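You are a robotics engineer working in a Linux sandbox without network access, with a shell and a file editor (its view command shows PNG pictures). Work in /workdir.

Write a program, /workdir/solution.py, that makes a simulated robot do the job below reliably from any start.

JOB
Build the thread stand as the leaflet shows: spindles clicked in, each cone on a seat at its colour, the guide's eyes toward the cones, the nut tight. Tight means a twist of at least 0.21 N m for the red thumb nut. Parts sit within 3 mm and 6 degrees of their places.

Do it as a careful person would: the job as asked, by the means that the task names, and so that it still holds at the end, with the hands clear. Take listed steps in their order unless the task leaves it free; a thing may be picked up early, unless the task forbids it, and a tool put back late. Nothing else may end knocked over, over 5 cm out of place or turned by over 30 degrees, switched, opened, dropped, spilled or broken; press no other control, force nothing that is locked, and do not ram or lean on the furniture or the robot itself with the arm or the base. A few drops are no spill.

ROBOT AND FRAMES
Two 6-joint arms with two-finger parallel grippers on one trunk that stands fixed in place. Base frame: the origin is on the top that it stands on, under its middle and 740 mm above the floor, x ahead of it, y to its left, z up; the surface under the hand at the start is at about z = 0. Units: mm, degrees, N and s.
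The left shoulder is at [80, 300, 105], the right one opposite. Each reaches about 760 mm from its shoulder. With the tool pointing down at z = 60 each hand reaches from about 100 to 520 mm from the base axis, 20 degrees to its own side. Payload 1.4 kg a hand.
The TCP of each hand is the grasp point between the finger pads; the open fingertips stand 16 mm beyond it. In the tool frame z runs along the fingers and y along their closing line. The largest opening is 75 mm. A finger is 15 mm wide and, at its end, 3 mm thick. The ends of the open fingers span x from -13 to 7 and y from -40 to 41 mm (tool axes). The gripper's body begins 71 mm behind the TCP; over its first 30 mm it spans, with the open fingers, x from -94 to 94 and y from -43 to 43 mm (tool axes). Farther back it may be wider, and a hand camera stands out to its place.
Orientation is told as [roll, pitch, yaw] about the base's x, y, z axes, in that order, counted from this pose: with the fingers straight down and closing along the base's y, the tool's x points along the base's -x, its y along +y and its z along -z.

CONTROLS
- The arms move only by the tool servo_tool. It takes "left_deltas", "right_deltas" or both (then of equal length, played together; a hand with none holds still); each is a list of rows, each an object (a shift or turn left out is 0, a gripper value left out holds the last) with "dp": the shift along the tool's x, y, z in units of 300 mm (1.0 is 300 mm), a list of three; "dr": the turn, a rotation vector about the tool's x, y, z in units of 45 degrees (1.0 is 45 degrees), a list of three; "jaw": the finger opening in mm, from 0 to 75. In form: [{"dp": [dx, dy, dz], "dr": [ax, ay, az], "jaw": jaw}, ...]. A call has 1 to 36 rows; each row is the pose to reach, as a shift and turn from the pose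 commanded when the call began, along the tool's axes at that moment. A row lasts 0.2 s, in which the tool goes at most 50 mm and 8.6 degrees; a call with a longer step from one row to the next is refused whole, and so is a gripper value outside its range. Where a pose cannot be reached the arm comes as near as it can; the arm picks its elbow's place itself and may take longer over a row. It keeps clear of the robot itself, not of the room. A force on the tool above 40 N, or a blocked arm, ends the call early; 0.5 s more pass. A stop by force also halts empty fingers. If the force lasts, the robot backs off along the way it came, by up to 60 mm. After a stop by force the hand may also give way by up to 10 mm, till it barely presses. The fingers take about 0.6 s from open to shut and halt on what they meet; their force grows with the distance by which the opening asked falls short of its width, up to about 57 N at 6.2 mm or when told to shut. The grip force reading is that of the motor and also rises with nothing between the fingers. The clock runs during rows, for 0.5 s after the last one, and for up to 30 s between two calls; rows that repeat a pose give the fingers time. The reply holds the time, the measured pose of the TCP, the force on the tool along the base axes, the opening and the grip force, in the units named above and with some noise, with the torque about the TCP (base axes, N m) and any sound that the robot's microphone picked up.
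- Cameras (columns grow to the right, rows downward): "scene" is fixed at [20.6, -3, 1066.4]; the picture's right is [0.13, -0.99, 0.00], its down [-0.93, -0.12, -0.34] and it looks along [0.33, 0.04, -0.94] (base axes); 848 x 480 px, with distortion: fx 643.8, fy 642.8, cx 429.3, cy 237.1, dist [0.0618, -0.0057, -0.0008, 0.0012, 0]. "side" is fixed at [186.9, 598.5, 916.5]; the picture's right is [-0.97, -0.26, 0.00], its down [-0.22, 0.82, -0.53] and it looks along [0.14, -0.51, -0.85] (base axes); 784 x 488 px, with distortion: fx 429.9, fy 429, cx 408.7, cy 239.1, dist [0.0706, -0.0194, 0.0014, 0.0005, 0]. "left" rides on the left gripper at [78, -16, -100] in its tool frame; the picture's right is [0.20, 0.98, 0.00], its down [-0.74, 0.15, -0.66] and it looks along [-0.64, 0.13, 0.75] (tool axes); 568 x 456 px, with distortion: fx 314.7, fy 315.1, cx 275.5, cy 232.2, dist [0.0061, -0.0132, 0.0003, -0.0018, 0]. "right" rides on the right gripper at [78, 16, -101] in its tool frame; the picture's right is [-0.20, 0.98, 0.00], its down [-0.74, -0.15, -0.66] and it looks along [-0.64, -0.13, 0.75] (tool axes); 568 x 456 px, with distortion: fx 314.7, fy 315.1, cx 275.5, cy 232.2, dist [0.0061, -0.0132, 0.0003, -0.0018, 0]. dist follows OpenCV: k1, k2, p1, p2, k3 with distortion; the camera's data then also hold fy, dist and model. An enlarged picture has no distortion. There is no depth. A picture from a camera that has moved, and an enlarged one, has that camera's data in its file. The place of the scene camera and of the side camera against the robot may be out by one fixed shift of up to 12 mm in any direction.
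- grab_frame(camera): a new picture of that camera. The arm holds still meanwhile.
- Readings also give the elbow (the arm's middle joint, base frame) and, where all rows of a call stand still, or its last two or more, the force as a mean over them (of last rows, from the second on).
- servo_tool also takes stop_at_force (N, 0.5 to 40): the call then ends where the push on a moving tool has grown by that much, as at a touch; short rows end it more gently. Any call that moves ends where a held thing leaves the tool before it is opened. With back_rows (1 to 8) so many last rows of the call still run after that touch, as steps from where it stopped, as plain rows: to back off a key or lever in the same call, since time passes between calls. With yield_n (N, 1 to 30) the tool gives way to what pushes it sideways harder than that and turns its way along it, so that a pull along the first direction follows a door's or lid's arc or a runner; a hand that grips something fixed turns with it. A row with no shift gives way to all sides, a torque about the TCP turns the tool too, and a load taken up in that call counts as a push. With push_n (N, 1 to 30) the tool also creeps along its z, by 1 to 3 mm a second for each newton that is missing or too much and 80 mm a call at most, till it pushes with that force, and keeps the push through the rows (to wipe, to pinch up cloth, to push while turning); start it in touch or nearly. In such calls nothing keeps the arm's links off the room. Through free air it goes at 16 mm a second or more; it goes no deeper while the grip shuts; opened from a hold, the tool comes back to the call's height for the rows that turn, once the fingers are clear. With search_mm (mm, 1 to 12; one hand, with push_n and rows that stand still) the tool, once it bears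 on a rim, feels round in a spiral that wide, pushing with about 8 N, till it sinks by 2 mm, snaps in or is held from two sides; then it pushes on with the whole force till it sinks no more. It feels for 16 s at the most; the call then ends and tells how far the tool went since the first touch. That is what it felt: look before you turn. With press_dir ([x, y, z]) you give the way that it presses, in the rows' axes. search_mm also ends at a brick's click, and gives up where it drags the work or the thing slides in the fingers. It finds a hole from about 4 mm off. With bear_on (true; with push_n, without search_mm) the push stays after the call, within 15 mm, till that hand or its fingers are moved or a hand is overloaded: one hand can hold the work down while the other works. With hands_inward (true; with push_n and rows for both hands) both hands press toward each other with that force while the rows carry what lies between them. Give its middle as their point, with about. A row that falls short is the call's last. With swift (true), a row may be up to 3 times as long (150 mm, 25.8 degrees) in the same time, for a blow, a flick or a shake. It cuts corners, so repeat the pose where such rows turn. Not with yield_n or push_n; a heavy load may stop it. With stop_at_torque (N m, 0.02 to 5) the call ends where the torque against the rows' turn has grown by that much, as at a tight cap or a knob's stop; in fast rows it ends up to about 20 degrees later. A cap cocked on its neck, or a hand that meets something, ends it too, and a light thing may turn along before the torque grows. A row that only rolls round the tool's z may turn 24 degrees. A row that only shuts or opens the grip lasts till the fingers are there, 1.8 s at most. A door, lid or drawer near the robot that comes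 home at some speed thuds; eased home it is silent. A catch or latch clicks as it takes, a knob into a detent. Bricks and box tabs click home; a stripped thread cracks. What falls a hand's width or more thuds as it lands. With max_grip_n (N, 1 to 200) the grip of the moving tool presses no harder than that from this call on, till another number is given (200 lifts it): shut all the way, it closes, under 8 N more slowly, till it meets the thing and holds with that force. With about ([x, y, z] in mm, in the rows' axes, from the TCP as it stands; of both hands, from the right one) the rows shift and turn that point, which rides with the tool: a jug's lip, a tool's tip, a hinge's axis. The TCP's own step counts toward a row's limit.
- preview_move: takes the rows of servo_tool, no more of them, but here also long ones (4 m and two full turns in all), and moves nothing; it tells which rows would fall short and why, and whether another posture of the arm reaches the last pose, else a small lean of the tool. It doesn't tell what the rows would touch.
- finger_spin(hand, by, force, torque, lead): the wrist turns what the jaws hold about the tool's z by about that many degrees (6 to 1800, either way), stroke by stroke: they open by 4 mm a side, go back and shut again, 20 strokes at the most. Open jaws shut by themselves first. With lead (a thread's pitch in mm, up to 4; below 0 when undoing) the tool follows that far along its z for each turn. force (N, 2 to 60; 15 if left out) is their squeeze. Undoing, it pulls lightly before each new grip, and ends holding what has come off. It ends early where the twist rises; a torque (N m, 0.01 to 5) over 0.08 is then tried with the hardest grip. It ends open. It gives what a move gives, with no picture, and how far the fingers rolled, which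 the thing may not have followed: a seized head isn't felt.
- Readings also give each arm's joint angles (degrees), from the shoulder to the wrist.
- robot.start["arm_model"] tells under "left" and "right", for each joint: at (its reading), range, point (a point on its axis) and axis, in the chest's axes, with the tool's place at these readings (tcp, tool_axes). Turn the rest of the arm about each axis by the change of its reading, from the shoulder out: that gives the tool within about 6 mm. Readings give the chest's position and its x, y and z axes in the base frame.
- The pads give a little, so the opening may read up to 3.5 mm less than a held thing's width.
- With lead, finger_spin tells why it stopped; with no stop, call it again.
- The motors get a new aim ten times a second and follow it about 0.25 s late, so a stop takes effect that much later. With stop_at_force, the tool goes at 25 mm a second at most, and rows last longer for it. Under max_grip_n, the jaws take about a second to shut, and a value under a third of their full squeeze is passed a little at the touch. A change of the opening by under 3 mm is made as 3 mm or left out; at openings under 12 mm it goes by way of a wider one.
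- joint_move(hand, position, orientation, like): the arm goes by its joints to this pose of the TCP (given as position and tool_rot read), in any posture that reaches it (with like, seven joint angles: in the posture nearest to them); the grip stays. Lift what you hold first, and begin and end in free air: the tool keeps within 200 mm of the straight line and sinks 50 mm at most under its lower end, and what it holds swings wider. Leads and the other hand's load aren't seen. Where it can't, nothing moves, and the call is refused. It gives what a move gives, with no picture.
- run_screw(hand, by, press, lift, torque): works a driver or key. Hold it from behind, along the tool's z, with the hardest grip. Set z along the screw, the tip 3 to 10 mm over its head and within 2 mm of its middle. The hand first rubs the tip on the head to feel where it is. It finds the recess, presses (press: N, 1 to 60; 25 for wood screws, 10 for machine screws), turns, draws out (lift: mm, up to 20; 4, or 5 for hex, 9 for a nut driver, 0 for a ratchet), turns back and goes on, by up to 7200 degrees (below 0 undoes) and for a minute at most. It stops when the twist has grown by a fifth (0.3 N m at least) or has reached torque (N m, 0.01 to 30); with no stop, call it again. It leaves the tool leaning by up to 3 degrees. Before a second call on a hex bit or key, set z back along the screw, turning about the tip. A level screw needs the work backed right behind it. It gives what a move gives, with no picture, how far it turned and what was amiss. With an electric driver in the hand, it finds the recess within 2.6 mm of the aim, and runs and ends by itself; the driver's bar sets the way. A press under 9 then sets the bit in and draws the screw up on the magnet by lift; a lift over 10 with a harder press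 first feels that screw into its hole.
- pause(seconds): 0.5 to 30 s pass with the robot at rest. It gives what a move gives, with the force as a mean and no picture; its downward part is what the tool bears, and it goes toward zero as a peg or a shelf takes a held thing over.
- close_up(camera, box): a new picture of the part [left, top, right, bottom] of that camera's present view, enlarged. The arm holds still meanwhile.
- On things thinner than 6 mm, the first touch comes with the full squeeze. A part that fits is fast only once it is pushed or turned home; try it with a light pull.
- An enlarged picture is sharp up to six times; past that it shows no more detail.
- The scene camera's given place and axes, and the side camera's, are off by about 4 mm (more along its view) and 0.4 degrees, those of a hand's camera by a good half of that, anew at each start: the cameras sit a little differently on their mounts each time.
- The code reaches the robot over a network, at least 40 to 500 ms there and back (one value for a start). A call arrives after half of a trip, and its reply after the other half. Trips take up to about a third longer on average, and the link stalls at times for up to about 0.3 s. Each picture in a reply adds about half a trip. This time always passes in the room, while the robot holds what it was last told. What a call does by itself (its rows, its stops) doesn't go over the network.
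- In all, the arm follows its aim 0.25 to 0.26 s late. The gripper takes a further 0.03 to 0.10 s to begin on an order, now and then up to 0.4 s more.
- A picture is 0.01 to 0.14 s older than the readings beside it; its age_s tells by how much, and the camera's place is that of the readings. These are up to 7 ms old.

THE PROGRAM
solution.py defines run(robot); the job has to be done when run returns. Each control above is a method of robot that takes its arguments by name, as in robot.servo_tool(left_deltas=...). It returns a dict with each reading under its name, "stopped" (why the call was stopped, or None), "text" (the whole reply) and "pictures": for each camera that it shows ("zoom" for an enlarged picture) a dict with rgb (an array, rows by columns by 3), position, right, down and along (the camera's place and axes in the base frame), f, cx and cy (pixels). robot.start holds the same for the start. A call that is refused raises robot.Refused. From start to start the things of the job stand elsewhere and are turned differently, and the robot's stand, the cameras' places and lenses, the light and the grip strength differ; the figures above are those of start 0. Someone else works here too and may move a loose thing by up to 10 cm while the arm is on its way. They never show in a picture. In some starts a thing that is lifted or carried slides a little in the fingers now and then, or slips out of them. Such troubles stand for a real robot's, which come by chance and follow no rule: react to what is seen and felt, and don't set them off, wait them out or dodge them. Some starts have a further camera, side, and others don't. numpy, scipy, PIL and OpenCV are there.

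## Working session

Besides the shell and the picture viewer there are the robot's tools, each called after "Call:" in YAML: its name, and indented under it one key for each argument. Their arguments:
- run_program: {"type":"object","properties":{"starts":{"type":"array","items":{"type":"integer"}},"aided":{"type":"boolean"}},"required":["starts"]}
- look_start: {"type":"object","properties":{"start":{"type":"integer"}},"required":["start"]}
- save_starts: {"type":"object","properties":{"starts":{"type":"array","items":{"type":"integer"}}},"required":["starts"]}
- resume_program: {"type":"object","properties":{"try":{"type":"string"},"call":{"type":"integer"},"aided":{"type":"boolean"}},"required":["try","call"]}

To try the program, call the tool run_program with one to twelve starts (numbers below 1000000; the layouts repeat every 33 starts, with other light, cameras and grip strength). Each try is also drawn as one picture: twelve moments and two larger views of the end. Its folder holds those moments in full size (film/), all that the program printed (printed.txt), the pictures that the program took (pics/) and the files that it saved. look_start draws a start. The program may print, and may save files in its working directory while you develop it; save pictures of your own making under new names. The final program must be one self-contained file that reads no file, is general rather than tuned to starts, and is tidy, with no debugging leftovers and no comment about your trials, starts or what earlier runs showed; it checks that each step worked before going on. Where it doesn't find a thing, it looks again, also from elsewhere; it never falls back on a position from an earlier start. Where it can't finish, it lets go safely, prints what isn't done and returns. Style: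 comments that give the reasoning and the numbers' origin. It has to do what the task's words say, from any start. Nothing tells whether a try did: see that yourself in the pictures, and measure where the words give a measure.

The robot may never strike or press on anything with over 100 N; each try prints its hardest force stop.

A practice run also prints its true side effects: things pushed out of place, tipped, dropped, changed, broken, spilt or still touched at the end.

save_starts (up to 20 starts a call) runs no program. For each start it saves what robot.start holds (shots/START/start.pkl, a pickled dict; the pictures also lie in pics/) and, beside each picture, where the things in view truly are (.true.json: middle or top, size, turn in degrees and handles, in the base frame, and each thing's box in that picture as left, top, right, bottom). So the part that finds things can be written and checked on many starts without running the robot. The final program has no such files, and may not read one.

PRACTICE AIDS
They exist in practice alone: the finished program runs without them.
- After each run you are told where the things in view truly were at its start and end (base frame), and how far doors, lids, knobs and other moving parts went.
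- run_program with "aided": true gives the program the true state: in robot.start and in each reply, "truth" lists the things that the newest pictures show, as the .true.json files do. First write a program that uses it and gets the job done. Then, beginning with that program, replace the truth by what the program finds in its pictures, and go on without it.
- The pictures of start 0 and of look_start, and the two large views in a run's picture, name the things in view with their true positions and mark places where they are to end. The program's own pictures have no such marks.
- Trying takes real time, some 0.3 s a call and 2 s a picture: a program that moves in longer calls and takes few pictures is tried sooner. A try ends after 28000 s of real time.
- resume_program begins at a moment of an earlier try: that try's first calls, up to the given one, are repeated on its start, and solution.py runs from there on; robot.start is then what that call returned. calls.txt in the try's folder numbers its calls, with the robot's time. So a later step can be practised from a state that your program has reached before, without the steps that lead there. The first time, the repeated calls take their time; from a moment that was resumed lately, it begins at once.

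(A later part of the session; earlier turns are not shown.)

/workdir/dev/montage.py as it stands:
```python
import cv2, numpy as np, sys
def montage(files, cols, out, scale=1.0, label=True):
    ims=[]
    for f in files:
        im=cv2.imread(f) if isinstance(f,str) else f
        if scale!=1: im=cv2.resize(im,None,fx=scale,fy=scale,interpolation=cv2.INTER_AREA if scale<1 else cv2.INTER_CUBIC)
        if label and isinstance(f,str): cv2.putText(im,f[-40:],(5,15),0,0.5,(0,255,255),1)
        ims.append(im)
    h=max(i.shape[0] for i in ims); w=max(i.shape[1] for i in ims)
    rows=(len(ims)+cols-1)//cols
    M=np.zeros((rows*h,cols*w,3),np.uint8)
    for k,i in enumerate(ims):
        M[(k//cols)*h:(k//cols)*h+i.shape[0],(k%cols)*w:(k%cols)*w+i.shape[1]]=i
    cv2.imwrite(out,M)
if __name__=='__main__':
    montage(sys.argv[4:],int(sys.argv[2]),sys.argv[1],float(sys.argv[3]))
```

```bash
cd /workdir; f=runs/034_start55/notes.txt; grep -vE '^\s|^<run_path|^$|truth|candidate|^sol|stops so far|likely' $f | awk '/STATE ready/{c++} c>=1' | cut -c1-230 | head -70; grep "found" $f | cut -c1-1500
```

```text
[90] STATE ready clock 220
[90] PLAN spindle 0.52 [('right', 10, 10)]
[92] inspect <spindle [ 467.4 -411.6    8.4] lean 1.2 yaw -91.2 sup 0.92/120> rot[0.35 1.12 0.04] mm[-4.22 -0.23 -0.62] ov_001.jpg
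[94] inspect <spindle [ 468.  -412.     7.7] lean 1.2 yaw -90.8 sup 0.93/120> rot[-0.31  0.05  0.36] mm[ 0.53 -0.37 -0.73] ov_002.jpg
[95] at grip rot[ 0.02 -0.11  0.36] mm[ 0.27  0.2  -1.64]
[96] shut 8.70 57.0 rot[ 0.06 -0.02  0.03] mm[-0.15  0.53 -1.79]
[97] lifted 8.70 [-6.8  0.3 -3.5]
[102] work <spindle [ 205.6 -370.    28. ] lean 0.4 yaw 160.8 sup 0.91/168> <base [ 233.3 -226.8    0.7] lean 0.1 yaw 70.6 sup 1.00/157> rot[-0.01 -0.08 -0.01] mm[ 0.34 -0.19 -3.22] rot[ 0.    0.11 -0.12] mm[-0.04  0.84  0.58] ov_
[104] lined up rot[-0.13 -0.19 -0.2 ] mm[ 0.18  0.03 -0.03]
[106] work <spindle [ 206.4 -370.    22.6] lean 0.5 yaw 160.4 sup 0.93/152> <base [ 233.1 -226.     0.5] lean 0.1 yaw 70.6 sup 1.00/103> rot[-0.33  0.05  0.03] mm[-0.08 -0.1  -0.08] rot[ 0.    0.12 -0.15] mm[-0.28  1.66  0.46] ov_
[108] lined up rot[-0.41 -0.19 -0.3 ] mm[ 0.11 -0.2   0.07]
[109] enter [-0.12  0.6  -0.78] [0.9 1.7 6.7]
[110] enter [-0.13  0.23 -0.71] [-0.3  0.4  2.4]
[111] enter [ 0.41  0.61 -0.62] [ 0.4 -0.9  4.8]
[112] enter [-1.72 -1.3  -1.42] [0.1 0.6 3. ]
[115] work <spindle [ 201.  -369.8   25.3] lean 1.3 yaw 161.6 sup 0.90/165> <base [ 234.  -226.7    0.8] lean 0.1 yaw 70.6 sup 1.00/155> rot[ 0.26 -0.01 -0.03] mm[0.04 0.11 0.23] rot[-0.05  0.05 -0.07] mm[0.64 0.98 0.74] ov_005.jp
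[120] lined up rot[ 0.12 -0.12 -0.07] mm[ 0.11  0.36 -0.29]
[122] work <spindle [ 207.1 -369.5   22.6] lean 0.2 yaw 160.6 sup 0.92/151> <base [ 233.1 -226.8    0.3] lean 0.1 yaw 70.5 sup 1.00/103> rot[-0.27  0.03  0.02] mm[-0.08 -0.02 -0.03] rot[-0.03  0.11 -0.17] mm[-0.26  0.9   0.24] ov_
[125] lined up rot[-0.29  0.1  -0.04] mm[-0.24  0.08 -0.1 ]
[126] enter [-0.56 -0.55 -5.71] [0.8 1.9 0.5]
[127] press 10 rot[0.  0.5 0.1] mm[-2.53  0.19  0.31] [-1.  -1.2  9.4]
[128] press 14 rot[-0.04  0.44  0.02] mm[-3.01 -0.12 -0.02] [ 0.8  0.  13.8]
[129] press 18 rot[-0.15  0.32  0.01] mm[-3.29  0.07 -0.26] [ 1.5  0.  16. ]
[130] press 22 rot[-0.05  0.59 -0.02] mm[-4.04  0.28 -1.48] [ 0.2  0.  19.4]
[131]    | heard: snap
[131] press 26 rot[-0.01  0.76 -0.04] mm[-4.26  0.17 -3.17] [-0.3 -1.2 21. ]
[136] measure <spindle [ 208.4 -370.4    7.9] lean 0.3 yaw 70.8 sup 0.92/120> <base [ 235.1 -227.5    0.8] lean 0.1 yaw 70.8 sup 0.85/50> rot[ 0.33 -0.18  0.  ] mm[-0.03  0.28  0.36] ov_007.jpg
[138] STATE spindle clock 328
[138] PLAN spindle 0.58 [('right', 10, 10)]
[140] inspect <spindle [ 478.5 -457.6   11.3] lean 0.1 yaw -91.2 sup 0.88/115> rot[ 0.08 -0.1   0.  ] mm[ 7.75 -4.24  2.31] ov_008.jpg
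[142] inspect <spindle [ 474.7 -457.4   11.6] lean 0.1 yaw -91.2 sup 0.28/37> rot[-0.02  0.05  0.  ] mm[-3.83  0.26  0.26] ov_009.jpg
[142] TROUBLE the spindle is not where it was line 2579, in fit_part
[172] examined <spindle [ 573.9 -316.9   64.3] lean 130.4 yaw -71.1 sup 0.43/91> <spindle [ 583.3 -387.8    3.2] lean 51.9 yaw 109.3 sup 0.47/132>
[172] best <spindle [ 583.3 -387.8    3.2] lean 51.9 yaw 109.3 sup 0.47/132> ov_010.jpg
[172] REFOUND <spindle [ 583.3 -387.8    3.2] lean 51.9 yaw 109.3 sup 0.47/132> [104.84  69.79  -8.14] ov_011.jpg
[172] PLAN relay spindle 9.89 inf [] None
[172] PLAN spindle 9.89 [('right', 10, 63), ('left', 10, 50)]
[174] inspect <spindle [ 571.  -386.     3.1] lean 52.1 yaw 109.6 sup 0.43/59> rot[-0.12 -0.03  0.26] mm[-12.38   1.81  -0.11] ov_012.jpg
[176] inspect <spindle [ 569.6 -382.9    2.9] lean 52.0 yaw 107.9 sup 0.44/50> rot[ 0.04  0.03 -1.69] mm[-1.36  3.15 -0.13] ov_013.jpg
[185] at grip rot[-2.23 -7.55 -0.2 ] mm[19.23 -6.21 33.47]
[186] shut 0.00 43.6 rot[-2.2  -7.55 -0.22] mm[19.24 -6.23 33.47]
[188] TROUBLE the spindle was missed by the fingers le "solution.py", line 2438, in persist
[209] examined <spindle [ 578.2 -295.8   21.6] lean 97.9 yaw 80.2 sup 0.33/93> <spindle [ 581.5 -390.5    6.4] lean 78.3 yaw -98.9 sup 0.37/107>
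[209] best <spindle [ 581.5 -390.5    6.4] lean 78.3 yaw -98.9 sup 0.37/107> ov_014.jpg
[270] examined <spindle [ 475.6 -456.4   11.3] lean 27.7 yaw 96.1 sup 0.56/141> <spindle [ 436.8 -434.8   94.6] lean 158.2 yaw -82.9 sup 0.56/120>
[270] best <spindle [ 475.6 -456.4   11.3] lean 27.7 yaw 96.1 sup 0.56/141> ov_015.jpg
[270] REFOUND <spindle [ 475.6 -456.4   11.3] lean 27.7 yaw 96.1 sup 0.56/141> [-93.95 -73.56   8.33] ov_016.jpg
[270] PLAN spindle 0.74 [('right', 10, 10)]
[272] inspect <spindle [ 466.6 -453.7   10.3] lean 27.6 yaw 91.5 sup 0.58/70> rot[-0.09  0.14 -4.63] mm[-9.06  2.68 -0.98] ov_017.jpg
[274] inspect <spindle [ 466.7 -455.     8.8] lean 27.6 yaw 90.2 sup 0.67/74> rot[-0.03  0.03 -1.31] mm[ 0.12 -1.3  -1.52] ov_018.jpg
[276] at grip rot[ 0.11 -0.07  0.18] mm[-0.29  0.19 -1.74]
[277] shut 8.70 56.4 rot[ 0.01 -0.12  0.12] mm[-0.1  -0.95 -1.44]
[278] lifted 8.70 [ 0.2 -0.1 -3.8]
[283] work <spindle [ 226.8 -300.2   35.5] lean 6.5 yaw 85.6 sup 0.92/153> <base [ 231.7 -227.6    0.4] lean 0.1 yaw 70.7 sup 0.96/397> rot[4.67 4.09 0.06] mm[-2.57  3.25  4.2 ] rot[-0.04  0.14 -0.02] mm[-1.68  0.08  0.33] ov_019.
[290] lined up rot[-0.11 -0.39 -0.25] mm[ 0.22  0.33 -0.91]
[292] work <spindle [ 229.  -302.7   21.2] lean 0.3 yaw 85.4 sup 0.91/143> <base [ 231.2 -227.2    0. ] lean 0.2 yaw 70.6 sup 0.95/216> rot[-0.03 -0.05 -0.01] mm[ 0.07 -0.17 -0.37] rot[-0.15  0.16 -0.07] mm[-2.14  0.48 -0.05] ov_0
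[295] lined up rot[ 0.05 -0.34 -0.15] mm[-0.09 -0.01 -1.07]
[296] enter [-0.7   0.11 -6.02] [ 1.2 -0.4  1.2]
[297] press 10 rot[0.11 0.36 0.03] mm[-2.02  0.36  0.17] [ 0.9 -0.2 10.6]
[298] press 14 rot[ 0.14  0.38 -0.12] mm[-2.39  0.76 -0.24] [ 0.1 -0.6 13.1]
[299] press 18 rot[ 0.23  0.25 -0.11] mm[-2.94  0.93 -0.92] [ 0.8  0.4 15.4]
[300] press 22 rot[0.26 0.62 0.03] mm[-3.86  1.08 -2.29] [-0.1 -0.8 19.3]
[301]    | heard: snap
[301] press 26 rot[0.28 0.79 0.01] mm[-4.47  1.08 -3.94] [-1.6  0.1 20.9]
[306] measure <spindle [ 230.7 -301.8    7.5] lean 0.1 yaw 70.8 sup 0.91/117> <base [ 233.6 -226.7    0.9] lean 0.1 yaw 70.8 sup 0.94/181> rot[ 0.05 -0.08 -0.  ] mm[0.03 0.21 0.21] ov_021.jpg
[308] STATE spindle clock 730
[308] PLAN spindle 5.10 [('right', 10, 50)]
[310] inspect <spindle [ 465.2 -571.3    7.8] lean 0.2 yaw -91.2 sup 0.31/14> rot[-0.05 -0.21 -0.  ] mm[-2.86  8.03 -1.23] ov_022.jpg
[310] TROUBLE the spindle is not where it was ne 2579, in fit_part
[336] examined <spindle [ 496.2 -590.1    8.4] lean 15.2 yaw 158.9 sup 0.31/81> <spindle [ 466.  -578.6  103.9] lean 159.8 yaw -21.0 sup 0.33/86>
[90] found 15 <base [ 233.4 -227.7    0.1] lean 0.0 yaw 70.7 sup 0.99/345> <leaflet [ 596.5 -192.1    0. ] lean 0.0 yaw -92.0 sup 0.41/85> <rack [ 466.7 -514.8    0. ] lean 0.0 yaw 88.8 sup 0.69/361> <mast [ 467.2 -621.3    7. ] lean 0.0 yaw -91.2 sup -1.00/-1> <spindle [ 471.6 -411.4    9. ] lean 0.0 yaw -91.2 sup -1.00/-1> <spindle [ 470.7 -453.4    9. ] lean 0.0 yaw -91.2 sup -1.00/-1> <spindle [ 469.9 -495.4    9. ] lean 0.0 yaw -91.2 sup -1.00/-1> <spindle [ 469.  -537.4    9. ] lean 0.0 yaw -91.2 sup -1.00/-1> <spindle [ 468.1 -579.3    9. ] lean 0.0 yaw -91.2 sup -1.00/-1> <bar [537.6  69.9  12. ] lean 88.4 yaw -83.5 sup 0.75/761> <rest [491.7  44.3   0.2] lean 0.0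 yaw 88.6 sup 0.83/179> <teal cone [153.9 166.2   0.1] lean 0.0 yaw 8.2 sup 0.91/550> <pink cone [407.1   8.9   0. ] lean 0.0 yaw 6.7 sup 0.95/1162> <purple cone [294.9  51.6   0. ] lean 0.0 yaw -0.7 sup 0.93/1034> <yellow cone [ 73.8 -72.3   0. ] lean 0.0 yaw -5.7 sup 0.90/185> <black cone [251.1 137.9   0. ] lean 0.0 yaw 8.2 sup 0.85/654> <seat [ 210.1 -471.9    0.2] lean 0.0 yaw -0.4 sup 0.83/563> <seat [ 297.9 -484.3    0.1] lean 0.0 yaw 0.0 sup 0.86/641> <seat [ 405.5 -340.1    0. ] lean 0.0 yaw -0.3 sup 0.81/545> <seat [ 146.8 -594.     0. ] lean 0.0 yaw 0.0 sup 0.75/255> <seat [ 408.8 -587.2    0. ] lean 0.0 yaw 0.2 sup 0.89/551> <nut [ 500.5 -325.4    0.1] lean 0.0 yaw -2.7 sup 0.99/226>
```

View /workdir/runs/034_start55/film.png

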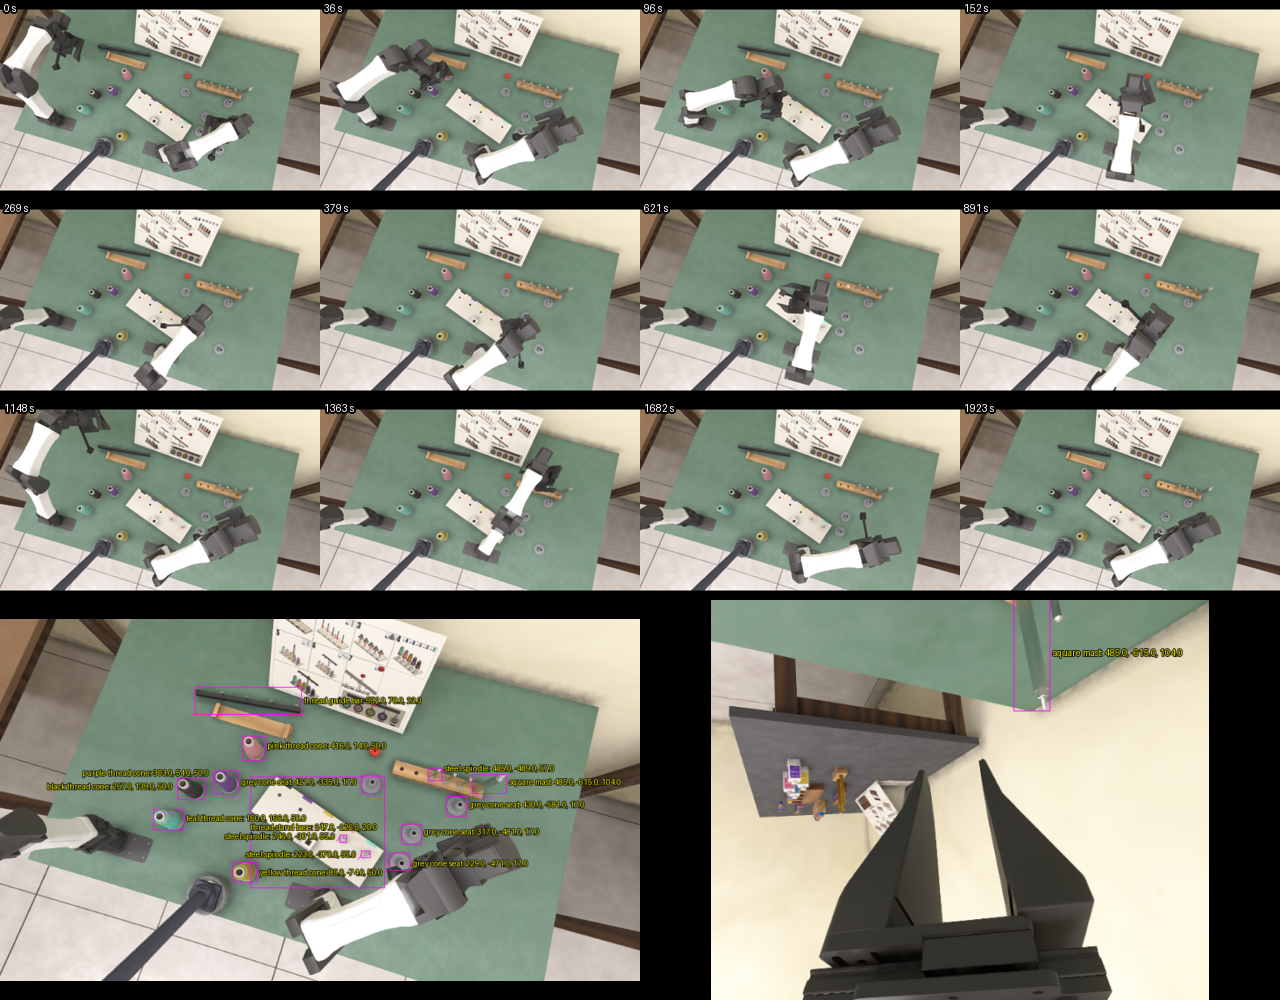

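```bash
cd /workdir; r=runs/034_start55; python3 dev/montage.py dev/m1.png 3 0.8 $r/ov_001.jpg $r/ov_008.jpg $r/ov_009.jpg $r/ov_017.jpg $r/ov_022.jpg $r/ov_012.jpg; cat src/30_vision.py
```

```text
# ----------------------------------------------------------------------------------------------
# Vision: shapes are laid over the pictures and moved till their edges meet the pictures' edges.
# ----------------------------------------------------------------------------------------------
MATCH = 0.42  # the least share of an outline on edges; chance gives up to a third, a sharp picture 0.9


def camera_pose(picture):
    axes = np.stack([picture["right"], picture["down"], picture["along"]], 1)
    return pose(Rotation.from_matrix(axes).as_rotvec(), picture["position"])


class Lens:
    def __init__(self, picture):
        self.focal = np.array([picture["f"], picture.get("fy", picture["f"])])
        # cx and cy count from the picture's corner, array indices from the first pixel's middle.
        self.centre = np.array([picture["cx"], picture["cy"]]) - 0.5
        self.dist = picture.get("dist", np.zeros(5))
        self.size = np.array(picture["rgb"].shape[1::-1])

    def project(self, local):
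        depth = np.maximum(local[..., 2], 1e-3)
        x, y = np.clip(local[..., 0] / depth, -3, 3), np.clip(local[..., 1] / depth, -3, 3)
        k1, k2, p1, p2 = self.dist[:4]
        r2 = np.minimum(x * x + y * y, 2.5)
        gain = 1 + k1 * r2 + k2 * r2 * r2
        return np.stack([x * gain + 2 * p1 * x * y + p2 * (r2 + 2 * x * x),
                         y * gain + p1 * (r2 + 2 * y * y) + 2 * p2 * x * y], -1) * self.focal + self.centre

    def holds(self, pixels, border=3):
        return ((pixels > border) & (pixels < self.size - 1 - border)).all(-1)


class View:
    """A picture, its camera (a Thing without shape), and the things that may block the sight."""

    def __init__(self, picture, camera, blockers=()):
        self.lens, self.camera, self.blockers = Lens(picture), camera, list(blockers)
        self.image = cv2.GaussianBlur(picture["rgb"].astype(np.float32), (0, 0), 0.7)
        self.maps, self.ignored = {}, np.zeros(self.image.shape[:2], np.uint8)

    def project(self, points):
        T = self.camera.T
        return self.lens.project((points - T[:3, 3]) @ T[:3, :3])

    def scale(self, point):
        """Pixels to the mm at this point."""
        T = self.camera.T
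        return self.lens.focal[0] / max((point - T[:3, 3]) @ T[:3, 2], 30)

    def sample(self, pixels, image=None):
        pixels = pixels.astype(np.float32)
        return cv2.remap(self.image if image is None else image, pixels[..., 0], pixels[..., 1],
                         cv2.INTER_LINEAR, borderMode=cv2.BORDER_REPLICATE)

    def sees(self, points, others=()):
        pixels = self.project(points)
        seen = self.lens.holds(pixels) & (apply(inv(self.camera.T), points)[:, 2] > 0)
        seen[seen] = self.ignored[tuple(pixels[seen].astype(int).T[::-1])] == 0
        seen[seen] = ~hidden(points[seen], self.camera.T[:3, 3], [*self.blockers, *others])
        return seen

    def ignore(self, things, ignored=1):
        """Leaves out the pixels that show these things, and three more all round."""
        for thing in things:
            for solid in thing.shape.solids:
                hull = cv2.convexHull(self.project(apply(thing.T, solid.corners)).astype(np.int32))
                cv2.fillConvexPoly(self.ignored, hull, ignored)
                cv2.polylines(self.ignored, [hull], True, ignored, 7)

    def outline(self, thing, others=(), whole=False):
        """The thing's visible edge samples: points, pixels, outward normals and inner colours."""
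        rows = thing.shape.edges(apply(inv(thing.T), self.camera.T[:3, 3]))
        if not whole:
            rows = rows[self.sees(apply(thing.T, rows[:, :3]), [o for o in others if o is not thing])]
        points = apply(thing.T, rows[:, :3])
        pixels = self.project(points)
        along, outward = (self.project(apply(thing.T, rows[:, :3] + 0.2 * rows[:, k:k + 3])) - pixels
                          for k in (3, 6))
        normals = unit(along)[:, ::-1] * (-1, 1)
        breadth = (normals * outward).sum(1) / (0.2 * self.scale(thing.middle()))
        # A face that is seen edge-on does not show its colour.
        keep = whole | (np.abs(breadth) > 0.18) | ~rows[:, 9:].any(1)
        return points[keep], pixels[keep], (normals * np.sign(breadth + 1e-9)[:, None])[keep], rows[keep, 9:]

    def find_edges(self, pixels, normals, colours, reach):
        """For each sample, how many pixels outward its edge lies; NaN where there is none."""
        steps = np.arange(-reach - 1, reach + 1.01, 0.5)
        rays = pixels[:, None] + normals[:, None] * steps[:, None]
        sideways = (normals[:, ::-1] * (-1, 1))[:, None]
        profile = sum(self.sample(rays + sideways * k) for k in (-1.5, 0, 1.5)) / 3
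        fall = profile[:, :-2] - profile[:, 2:]
        strength = np.where(colours.any(1)[:, None], np.einsum("nsc,nc->ns", fall, colours),
                            np.linalg.norm(fall, axis=2) / 3 ** 0.5)
        before, here, after = strength[:, :-2], strength[:, 1:-1], strength[:, 2:]
        steps = steps[2:-2]
        # 2.5 grey levels to the pixel stand clear of the cameras' grain.
        merit = ((here >= after) & (here > before) & (here > 2.5)) * np.sqrt(np.abs(here))
        merit = merit * np.exp(-(steps / reach) ** 2)
        pick = np.arange(len(pixels)), merit.argmax(1)
        bend = np.minimum(before[pick] - 2 * here[pick] + after[pick], -1e-6)
        offset = steps[pick[1]] + 0.25 * (before[pick] - after[pick]) / bend
        return np.where(merit[pick] > 0, offset, np.nan)

    def edge_maps(self, slack):
        """For eight directions: is there such an edge within slack pixels (0 to 1)?"""
        if slack not in self.maps:
            smooth = cv2.GaussianBlur(self.image, (0, 0), 1.0)
            gx, gy = (cv2.Sobel(smooth, cv2.CV_32F, i, 1 - i) / 8 for i in (1, 0))
            total = np.sqrt((gx * gx + gy * gy).mean(2)) + 1e-6
            disc = cv2.getStructuringElement(cv2.MORPH_ELLIPSE, (2 * slack + 1,) * 2)
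            maps = []
            for a in np.arange(8) * np.pi / 8:
                across = np.sqrt(((gx * float(np.cos(a)) + gy * float(np.sin(a))) ** 2).mean(2))
                found = (across / total) ** 8 * across ** 2 / (across ** 2 + 2.5 ** 2)
                maps.append(cv2.GaussianBlur(cv2.dilate(found, disc), (0, 0), 0.5 + slack / 2))
            self.maps[slack] = np.array(maps, np.float16)
        return self.maps[slack]


def hidden(points, eye, things):
    """Which points lie behind one of the things, with 1.5 mm to spare round their outlines."""
    result = np.zeros(len(points), bool)
    rays = unit(eye - points)
    for thing in things:
        offset = thing.middle() - eye
        near = np.flatnonzero(~result & (offset @ offset - (rays @ offset) ** 2 < (thing.size() / 2 + 3) ** 2))
        if len(near):
            # The rays start a little off the points, so that a thing does not hide what stands on it.
            back = inv(thing.T)
            result[near] = (thing.shape.hides(apply(back, points[near] + 6 * rays[near]), apply(back, eye), 1.5)
                            | (thing.shape.gap(apply(back, points[near] + 2 * rays[near])) < -0.5))
    return result


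def sweep(views, thing, turns, reach, step, others=(), axes=np.eye(3)[:2]):
    """Moves a thing to the best of many poses: each of the turns (poses in the thing's frame),
    shifted by up to reach along the axes. Returns the share of its outline that found edges."""
    ticks = np.arange(-(reach // step), reach // step + 1) * step
    shifts = np.array(list(itertools.product(ticks, repeat=len(axes)))) @ np.asarray(axes)
    best = (-1.0, thing.T)
    for T in [thing.T @ change for change in turns]:
        total, count = np.zeros(len(shifts)), 0
        for view in views:
            points, _, normals, _ = view.outline(thing.at(T), [o for o in others if o is not thing])
            keep = slice(None, None, len(points) // 120 + 1)
            points, normals = points[keep], normals[keep]
            if len(points) < 10:
                continue
            maps = view.edge_maps(int(np.ceil(0.5 * step * view.scale(points.mean(0)))))
            bins = np.round(np.arctan2(normals[:, 1], normals[:, 0]) / np.pi * 8).astype(int) % 8
            pixels = view.project(points + shifts[:, None])
            u, v = np.moveaxis(np.clip(pixels + 0.5, 0, view.lens.size - 1).astype(int), -1, 0)
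            total += np.where(view.lens.holds(pixels), maps[bins, v, u], 0.25).sum(1, float)
            count += len(points)
        # Where the edges leave a choice, as along a bar, the smaller shift wins.
        scores = total / max(count, 1) - 0.02 * (shifts ** 2).sum(1) / reach ** 2
        if scores.max() > best[0]:
            best = (scores.max(), shift(shifts[scores.argmax()]) @ T)
    thing.T = best[1]
    return best[0]


def home_in(views, thing, reach, others):
    """Sweeps a thing that lies on the table by up to reach mm, and a long one through as much
    of a turn at its ends. The bar's long edges fit anywhere along it, so that way is tried farther."""
    angles = np.arange(-3, 4) * 0.5 * reach / thing.size() if thing.size() > 90 else [0]
    sweep(views, thing, inv(thing.T) @ [nudged(thing.T, np.r_[UP * angle, 0, 0, 0]) for angle in angles],
          reach, max(reach / 6, 1), others)
    if thing.shape is BAR:
        sweep(views, thing, KEYED, 8 * reach, 2, others, [unit(thing.T[:3, 0] * (1, 1, 0))])


def across_sight(view, point):
    """Two directions square to the line of sight."""
    ray = unit(point - view.camera.T[:3, 3])
    first = unit(np.cross(view.camera.T[:3, 1], ray))
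    return np.array([first, np.cross(ray, first)])


def align(views, things, point, reach, others):
    """Finds each thing in each picture by itself, then shifts things and cameras to agree."""
    free = [t for t in (*things, *(view.camera for view in views)) if t.cov is not None]
    H, g = block_diag(*(inv(t.cov[3:, 3:]) for t in free)), np.zeros(3 * len(free))
    for view, thing in itertools.product(views, things):
        trial, across = thing.at(thing.T), across_sight(view, point)
        rest = [t for t in (*things, *others) if t is not thing]
        if len(view.outline(thing, rest)[0]) > 25 and sweep([view], trial, KEYED, reach, 0.7, rest, across) > 0.4:
            J = np.hstack([across * ((t is thing) - (t is view.camera)) for t in free])
            H += J.T @ J / 0.5 ** 2
            g += J.T @ across @ (trial.T - thing.T)[:3, 3] / 0.5 ** 2
    for t, step in zip(free, np.linalg.solve(H, g).reshape(-1, 3)):
        t.T = shift(step) @ t.T


def fit(views, things, reach=2.5, others=(), priors=None):
    """Moves the things and cameras that have a covariance till the edges agree.

    reach is how far off (mm) they may be at first. priors gives the poses that the covariances
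    refer to, where these differ from the present ones. Each thing gets its support (the share of
    its visible samples that lie on an edge) and seen (their number); all get a posterior."""
    free = [t for t in dict.fromkeys([*things, *(v.camera for v in views)]) if t.cov is not None]
    slot = {t: slice(6 * i, 6 * i + 6) for i, t in enumerate(free)}
    prior = {t: (priors or {}).get(t, t.T) for t in free}
    size = 6 * len(free) + len(views)
    bloom = np.zeros(len(views))  # a camera's blur widens bright things by a part of a pixel
    for share in (1, 0.7, 0.45, 0.3, 0.15, 0):
        matches = []
        for k, view in enumerate(views):
            for thing in things:
                points, pixels, normals, colours = view.outline(thing, [*things, *others])
                if len(points):
                    scale = view.scale(points.mean(0))
                    span = max(share * reach * scale, 1.5 + 0.15 * scale)
                    offsets = view.find_edges(pixels, normals, colours, span)
                    matches.append((k, thing, apply(inv(thing.T), points), normals,
                                    (pixels * normals).sum(1) + offsets, colours.sum(1), span, scale))
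        for _ in range(3):
            H, g = np.zeros((size, size)), np.zeros(size)
            H[6 * len(free):, 6 * len(free):] = np.eye(len(views)) / 0.3 ** 2
            g[6 * len(free):] = bloom / 0.3 ** 2
            for t in free:
                H[slot[t], slot[t]] = inv(t.cov)
                g[slot[t]] = inv(t.cov) @ twist_between(prior[t], t.T)
            tally = {thing: np.zeros(2) for thing in things}
            for k, thing, local, normals, goal, polarity, span, scale in matches:
                view, points = views[k], apply(thing.T, local)
                miss = (view.project(points) * normals).sum(1) + bloom[k] * polarity - goal
                miss, found = np.nan_to_num(miss), np.isfinite(miss)
                tally[thing] += (found & (np.abs(miss) < 0.8 + 0.15 * scale)).sum(), len(miss)
                eye, axes = view.camera.T[:3, 3], view.camera.T[:3, :3]
                seen = (points - eye) @ axes
                pull = np.c_[normals, -(normals * seen[:, :2]).sum(1) / seen[:, 2]] @ axes.T
                pull *= view.lens.focal[0] / seen[:, 2:]
                J = np.zeros((len(points), size))
                J[:, 6 * len(free) + k] = polarity
                for t, sign in ((thing, 1), (view.camera, -1)):
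                    if t in slot:
                        J[:, slot[t]] = sign * np.c_[np.cross(points - t.T[:3, 3], pull), pull]
                # Neighbouring samples err alike, so each counts for less than its 0.2 px scatter.
                weight = found / (1 + (miss / (0.3 * span)) ** 2) ** 2 / (0.6 + 0.15 * scale) ** 2
                H += J.T @ (J * weight[:, None])
                g += J.T @ (miss * weight)
            step = -np.linalg.solve(H, g)
            for t in free:
                t.T = nudged(t.T, step[slot[t]])
            bloom += step[6 * len(free):]
    for thing in things:
        thing.seen = int(tally[thing][0])
        thing.support = tally[thing][0] / max(tally[thing][1], 1)
    for t in free:
        t.posterior = inv(H)[slot[t], slot[t]]
```

View /workdir/dev/m1.png

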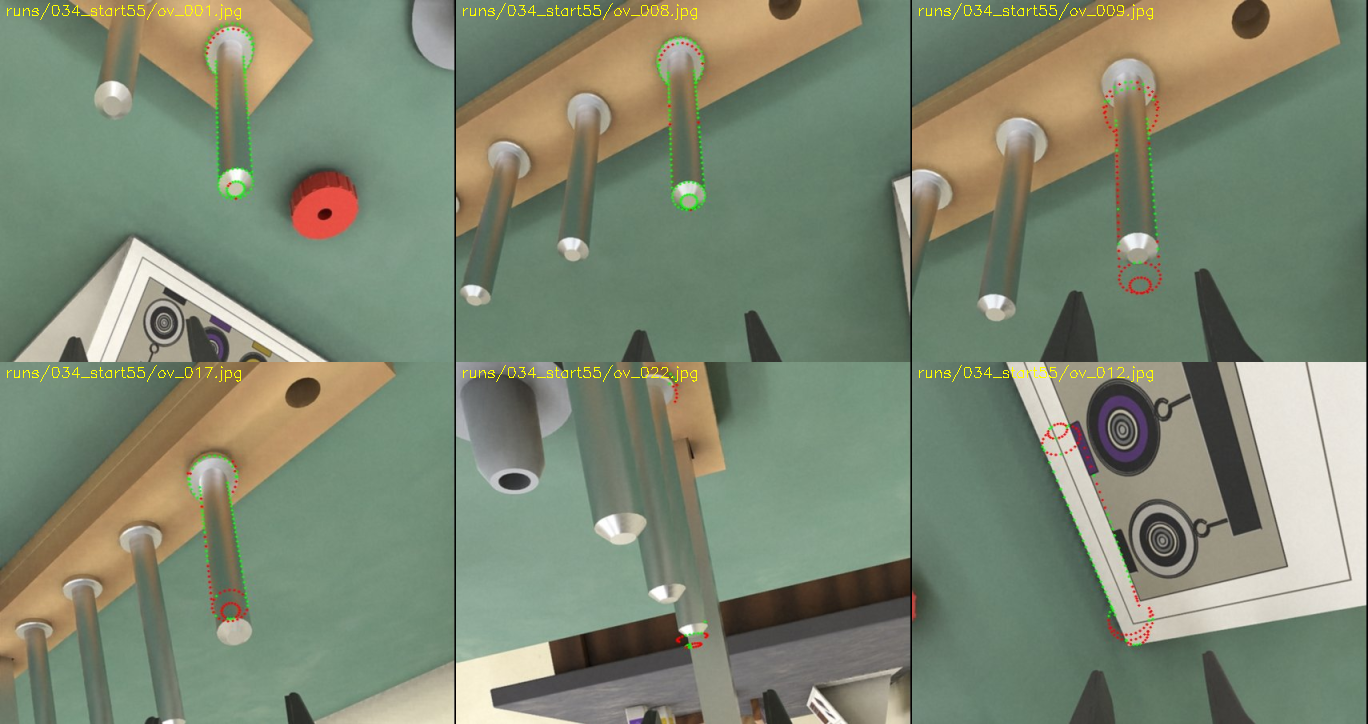

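```bash
cd /workdir; wc -l src/*; cat src/70_handling.py
```

```text
   160 src/10_geometry.py
   217 src/20_shapes.py
   253 src/30_vision.py
    74 src/40_arm.py
   204 src/45_armclass.py
   229 src/50_cell.py
   262 src/55_finding.py
    76 src/60_calibrate.py
   302 src/65_planning.py
   181 src/70_handling.py
   162 src/80_fitting.py
   179 src/85_nut.py
   160 src/88_mending.py
   146 src/90_job.py
  2605 total


# ----------------------------------------------------------------------------------------------
# Handling. The hand comes and goes along its own axis, which keeps the part in its camera's view,
# and it lifts and lowers straight up and down.
# ----------------------------------------------------------------------------------------------
def free_length(arm, T, way, longest):
    """How far, up to longest mm, the tool can go from T along a direction."""
    lengths = np.arange(0, longest + 1, 5)
    poses = np.array([shift(way * length) @ T for length in lengths])
    blocked = np.flatnonzero(joint_room(arm.joints_for(poses)) < 2)
    return lengths[max(blocked[0] - 1, 0)] if len(blocked) else lengths[-1]


def clear_of(part, T):
    """How far back along its axis the tool must be for even shut fingers to clear the part."""
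    backs = np.arange(10, 130, 5)
    hands = Thing("hand", hand_shape(0), np.array([T @ shift(0, 0, -back) for back in backs]))
    return backs[np.argmax(clearance([hands], [part]) > 8)]


def loose_in_hand(part, tool):
    """Between flat pads a part can slide and swing, but hardly leave their plane."""
    lever = np.eye(6)
    lever[3:, :3] = np.cross(np.eye(3), part.T[:3, 3] - tool[:3, 3]).T
    return lever @ spread(tool, (0.7, 2, 1), (2, 0.8, 2)) @ lever.T


def landmark(cell, target, *without):
    """A target as a fit may move it, and the other things. The mast has play in its socket. The
    base lies flat, and the spindles that have clicked in are one with it."""
    if target.shape is MAST:
        return target.at(target.T, spread(target.T, (1, 1, 1.5), (2, 2, 1))), cell.standing(target, *without)
    fast = [thing for thing in cell.standing(*without) if thing.shape is SPINDLE and thing.site]
    shape = Assembly([(BASE, KEYED[0]), *((SPINDLE, thing.site.pose) for thing in fast)])
    return (Thing(target.name, shape, target.T, spread(target.T, (0.3, 0.3, 0.5), (2.5, 2.5, 1.5))),
            cell.standing(target, *fast, *without))


def seek_in_hand(views, arm, part, reach, others):
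    """The part may have slid between the pads, by up to so many mm and degrees."""
    step = min(200 / part.size(), 2)
    ticks = np.arange(-(reach // step), reach // step + 1) * step
    sweep(views, part, inv(arm.in_hand) @ turn(1, ticks * DEG) @ arm.in_hand, reach, 1 + (reach > 15), others,
          arm.tcp()[:3, [0, 2]].T)


def inspect(cell, arm, part, reach):
    """Measures a part that the hand is about to take, with that hand's camera."""
    view = cell.view(arm, part.middle(), min(0.8 * part.size(), 200) + 2 * reach + 20)
    seen, others, giver = part.at(part.T), cell.standing(part), cell.other(arm)
    if giver.held is part:
        seek_in_hand([view], giver, seen, reach, others)
        sweep([view], seen, KEYED, 4, 1, others, across_sight(view, part.middle()))
        seen.cov = loose_in_hand(seen, giver.tcp()) + spread(seen.T, [0.3] * 3, [2] * 3)
    else:
        home_in([view], seen, reach, others)
        # Its height is free by 1.5 mm, to take up what the arm's model misses here.
        seen.cov = spread(np.eye(4), (0.4, 0.4, 3), (5, 5, 1.5))
    fit([view], [seen], 2.5, others, {seen: seen.T if giver.held is part else part.T})
    note("inspect", [view], [seen], twist_between(part.T, seen.T))
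    # Where little of it shows, that little has to match well.
    if seen.support < (MATCH if seen.seen > 25 else 0.8) or seen.seen < 10:
        if giver.held is part and reach < 25:
            return inspect(cell, arm, part, 25)
        raise Lost(part, "is not where it was")
    part.T = seen.T
    if giver.held is part:
        giver.in_hand = inv(giver.tcp()) @ part.T


def take_hold(cell, arm, part, grip):
    """Comes up to the part, looking as it comes, and shuts the fingers on it."""
    G = grip.roll @ grip.pose
    T = part.T @ G
    near = clear_of(part, T)
    far = free_length(arm, T, -T[:3, 2], near + 40)
    cell.travel(arm, arm.joints_for(T @ shift(0, 0, -far)), grip.width + GAPE)
    inspect(cell, arm, part, 12)
    if far > near + 10:
        arm.glide(part.T @ G @ shift(0, 0, -near))
        inspect(cell, arm, part, 4)
    T = part.T @ G
    arm.glide(T, 12)
    arm.settle(T, 1.0)
    note("at grip", twist_between(T, arm.tcp()))
    arm.jaws(0, 6, max_grip_n=KINDS[part.shape].force)
    note("shut", arm.gape(), arm.reading("gripper_force"), twist_between(T, arm.tcp()))
    # The pads give, so the opening may read 3.5 mm under the part's width.
    if not grip.width - 5 < arm.gape() < grip.width + 3:
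        arm.jaws(grip.width + GAPE)
        arm.glide(T @ shift(0, 0, -far))
        raise Lost(part, "was missed by the fingers")
    # Shutting squares the part between the pads, so only a miss within their plane remains.
    miss = twist_between(np.eye(4), inv(arm.tcp()) @ T) * (0, 1, 0, 1, 0, 1)
    arm.held, arm.in_hand, arm.hold = part, nudged(np.eye(4), miss) @ inv(grip.pose), arm.gape()


def lift(cell, arm, least):
    """Straight up by so many mm, or more till the held part is free of what it stood in."""
    heights = np.arange(least, 130, 5)
    poses = np.array([shift(UP * height) @ arm.held.T for height in heights])
    height = heights[np.argmax(clearance([arm.held.at(poses)], cell.standing()) > 8)]
    arm.glide(shift(UP * free_length(arm, arm.tcp(), UP, height)) @ arm.tcp(), 12)
    note("lifted", arm.gape(), arm.reading("contact_force"))


def draw_back(arm, part, least=0):
    T = arm.tcp()
    arm.glide(T @ shift(0, 0, -free_length(arm, T, -T[:3, 2], max(clear_of(part, T) + 15, least))), 15)


def let_go(arm, back=0):
    """Takes the strain out of the arm, so that it does not spring, then opens and draws back."""
    part = arm.held
    arm.ramp([arm.q])
    arm.jaws(arm.gape() + GAPE)
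    arm.held = None
    draw_back(arm, part, back)


def hand_over(cell, part, move):
    """The other arm brings the part to the meeting, and this move's arm takes it there."""
    giver = cell.other(move.arm)
    cell.travel(giver, giver.joints_for(move.meeting @ inv(giver.in_hand)))
    take_hold(cell, move.arm, part, move.grip)
    let_go(giver, 80)
    cell.park(giver)


def take_up(cell, part, moves):
    """Follows a plan till the part is in its last grip. Returns the arm that has it."""
    cell.park(cell.other(moves[0].arm))
    if moves[0].arm.held is not part:
        take_hold(cell, moves[0].arm, part, moves[0].grip)
        part.haunts = [part.T]
        lift(cell, moves[0].arm, 50)
    for move in moves[1:]:
        hand_over(cell, part, move)
    return moves[-1].arm


def watch(cell, arm, goal, depth):
    """Brings the other arm's camera to see the held part enter its goal, from the side of this
    arm's camera. It leaves this arm room to go down and to draw back."""
    watcher, point, down = cell.other(arm), goal[:3, 3] + UP * depth, goal @ inv(arm.in_hand)
    ahead = arm.joints_for(np.array([down @ shift(0, 0, -back) for back in (0, 35, 70)]))
    sight = (arm.tcp() @ arm.lens_mount())[:3, 3] - point
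    postures = cell.outlooks(watcher, point, (200, 520), (12, 50))
    across = (watcher.frames(postures)[-1] @ watcher.lens_mount())[:, :3, 3] - point
    alike = np.abs(unit(across[:, :2]) @ unit(sight[:2]))
    costs = 4 * alike ** 2 + np.linalg.norm(across, axis=1) / 100
    points = point + np.array(list(itertools.product((-12, 12), (-12, 12), (2, 25))))
    blockers = [*cell.standing(), *arm.body()]
    with cell.avoiding([part for q in ahead[joint_room(ahead) > 0] for part in arm.body(q, 60)[:6]]):
        return [watcher] if cell.go_and_look(watcher, postures, points, blockers, costs, 1.0) else []


def sight_work(cell, eyes, target, point, width, search):
    """Measures the held part and its target in the same pictures. Their distance from each other
    is then exact, whatever the arms' models miss. Returns the target as the first eye has it."""
    arm, (seen, others) = eyes[0], landmark(cell, target)
    part, tool = arm.held.at(arm.held.T), arm.tcp()
    views = [cell.view(eye, point, width) for eye in eyes]
    seek_in_hand(views, arm, part, search, [seen, *others])
    part.cov = loose_in_hand(part, tool)
    for view in views[1:]:
        # The two arms' models differ by a mm or two, so the second camera is set by what both see.
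        view.camera.cov = spread(view.camera.T, [0.15] * 3, [1.5] * 3)
    priors = {t: t.T for t in (part, seen, *(view.camera for view in views))}
    align(views, [part, seen], point, 5, others)
    fit(views, [part, seen], 1.8, others, priors)
    note("work", views, [part, seen], twist_between(tool @ arm.in_hand, part.T), twist_between(target.T, seen.T))
    if min(part.support, seen.support) < 0.6 and search < 25:
        return sight_work(cell, eyes, target, point, 260, 25)
    if seen.support < MATCH:
        raise Lost(cell.things[0], "is not where it was")
    if part.support < MATCH:
        raise Trouble(f"the {part.name} does not show clearly in the fingers")
    arm.held.T, arm.in_hand = part.T, inv(tool) @ part.T
    return seen
```

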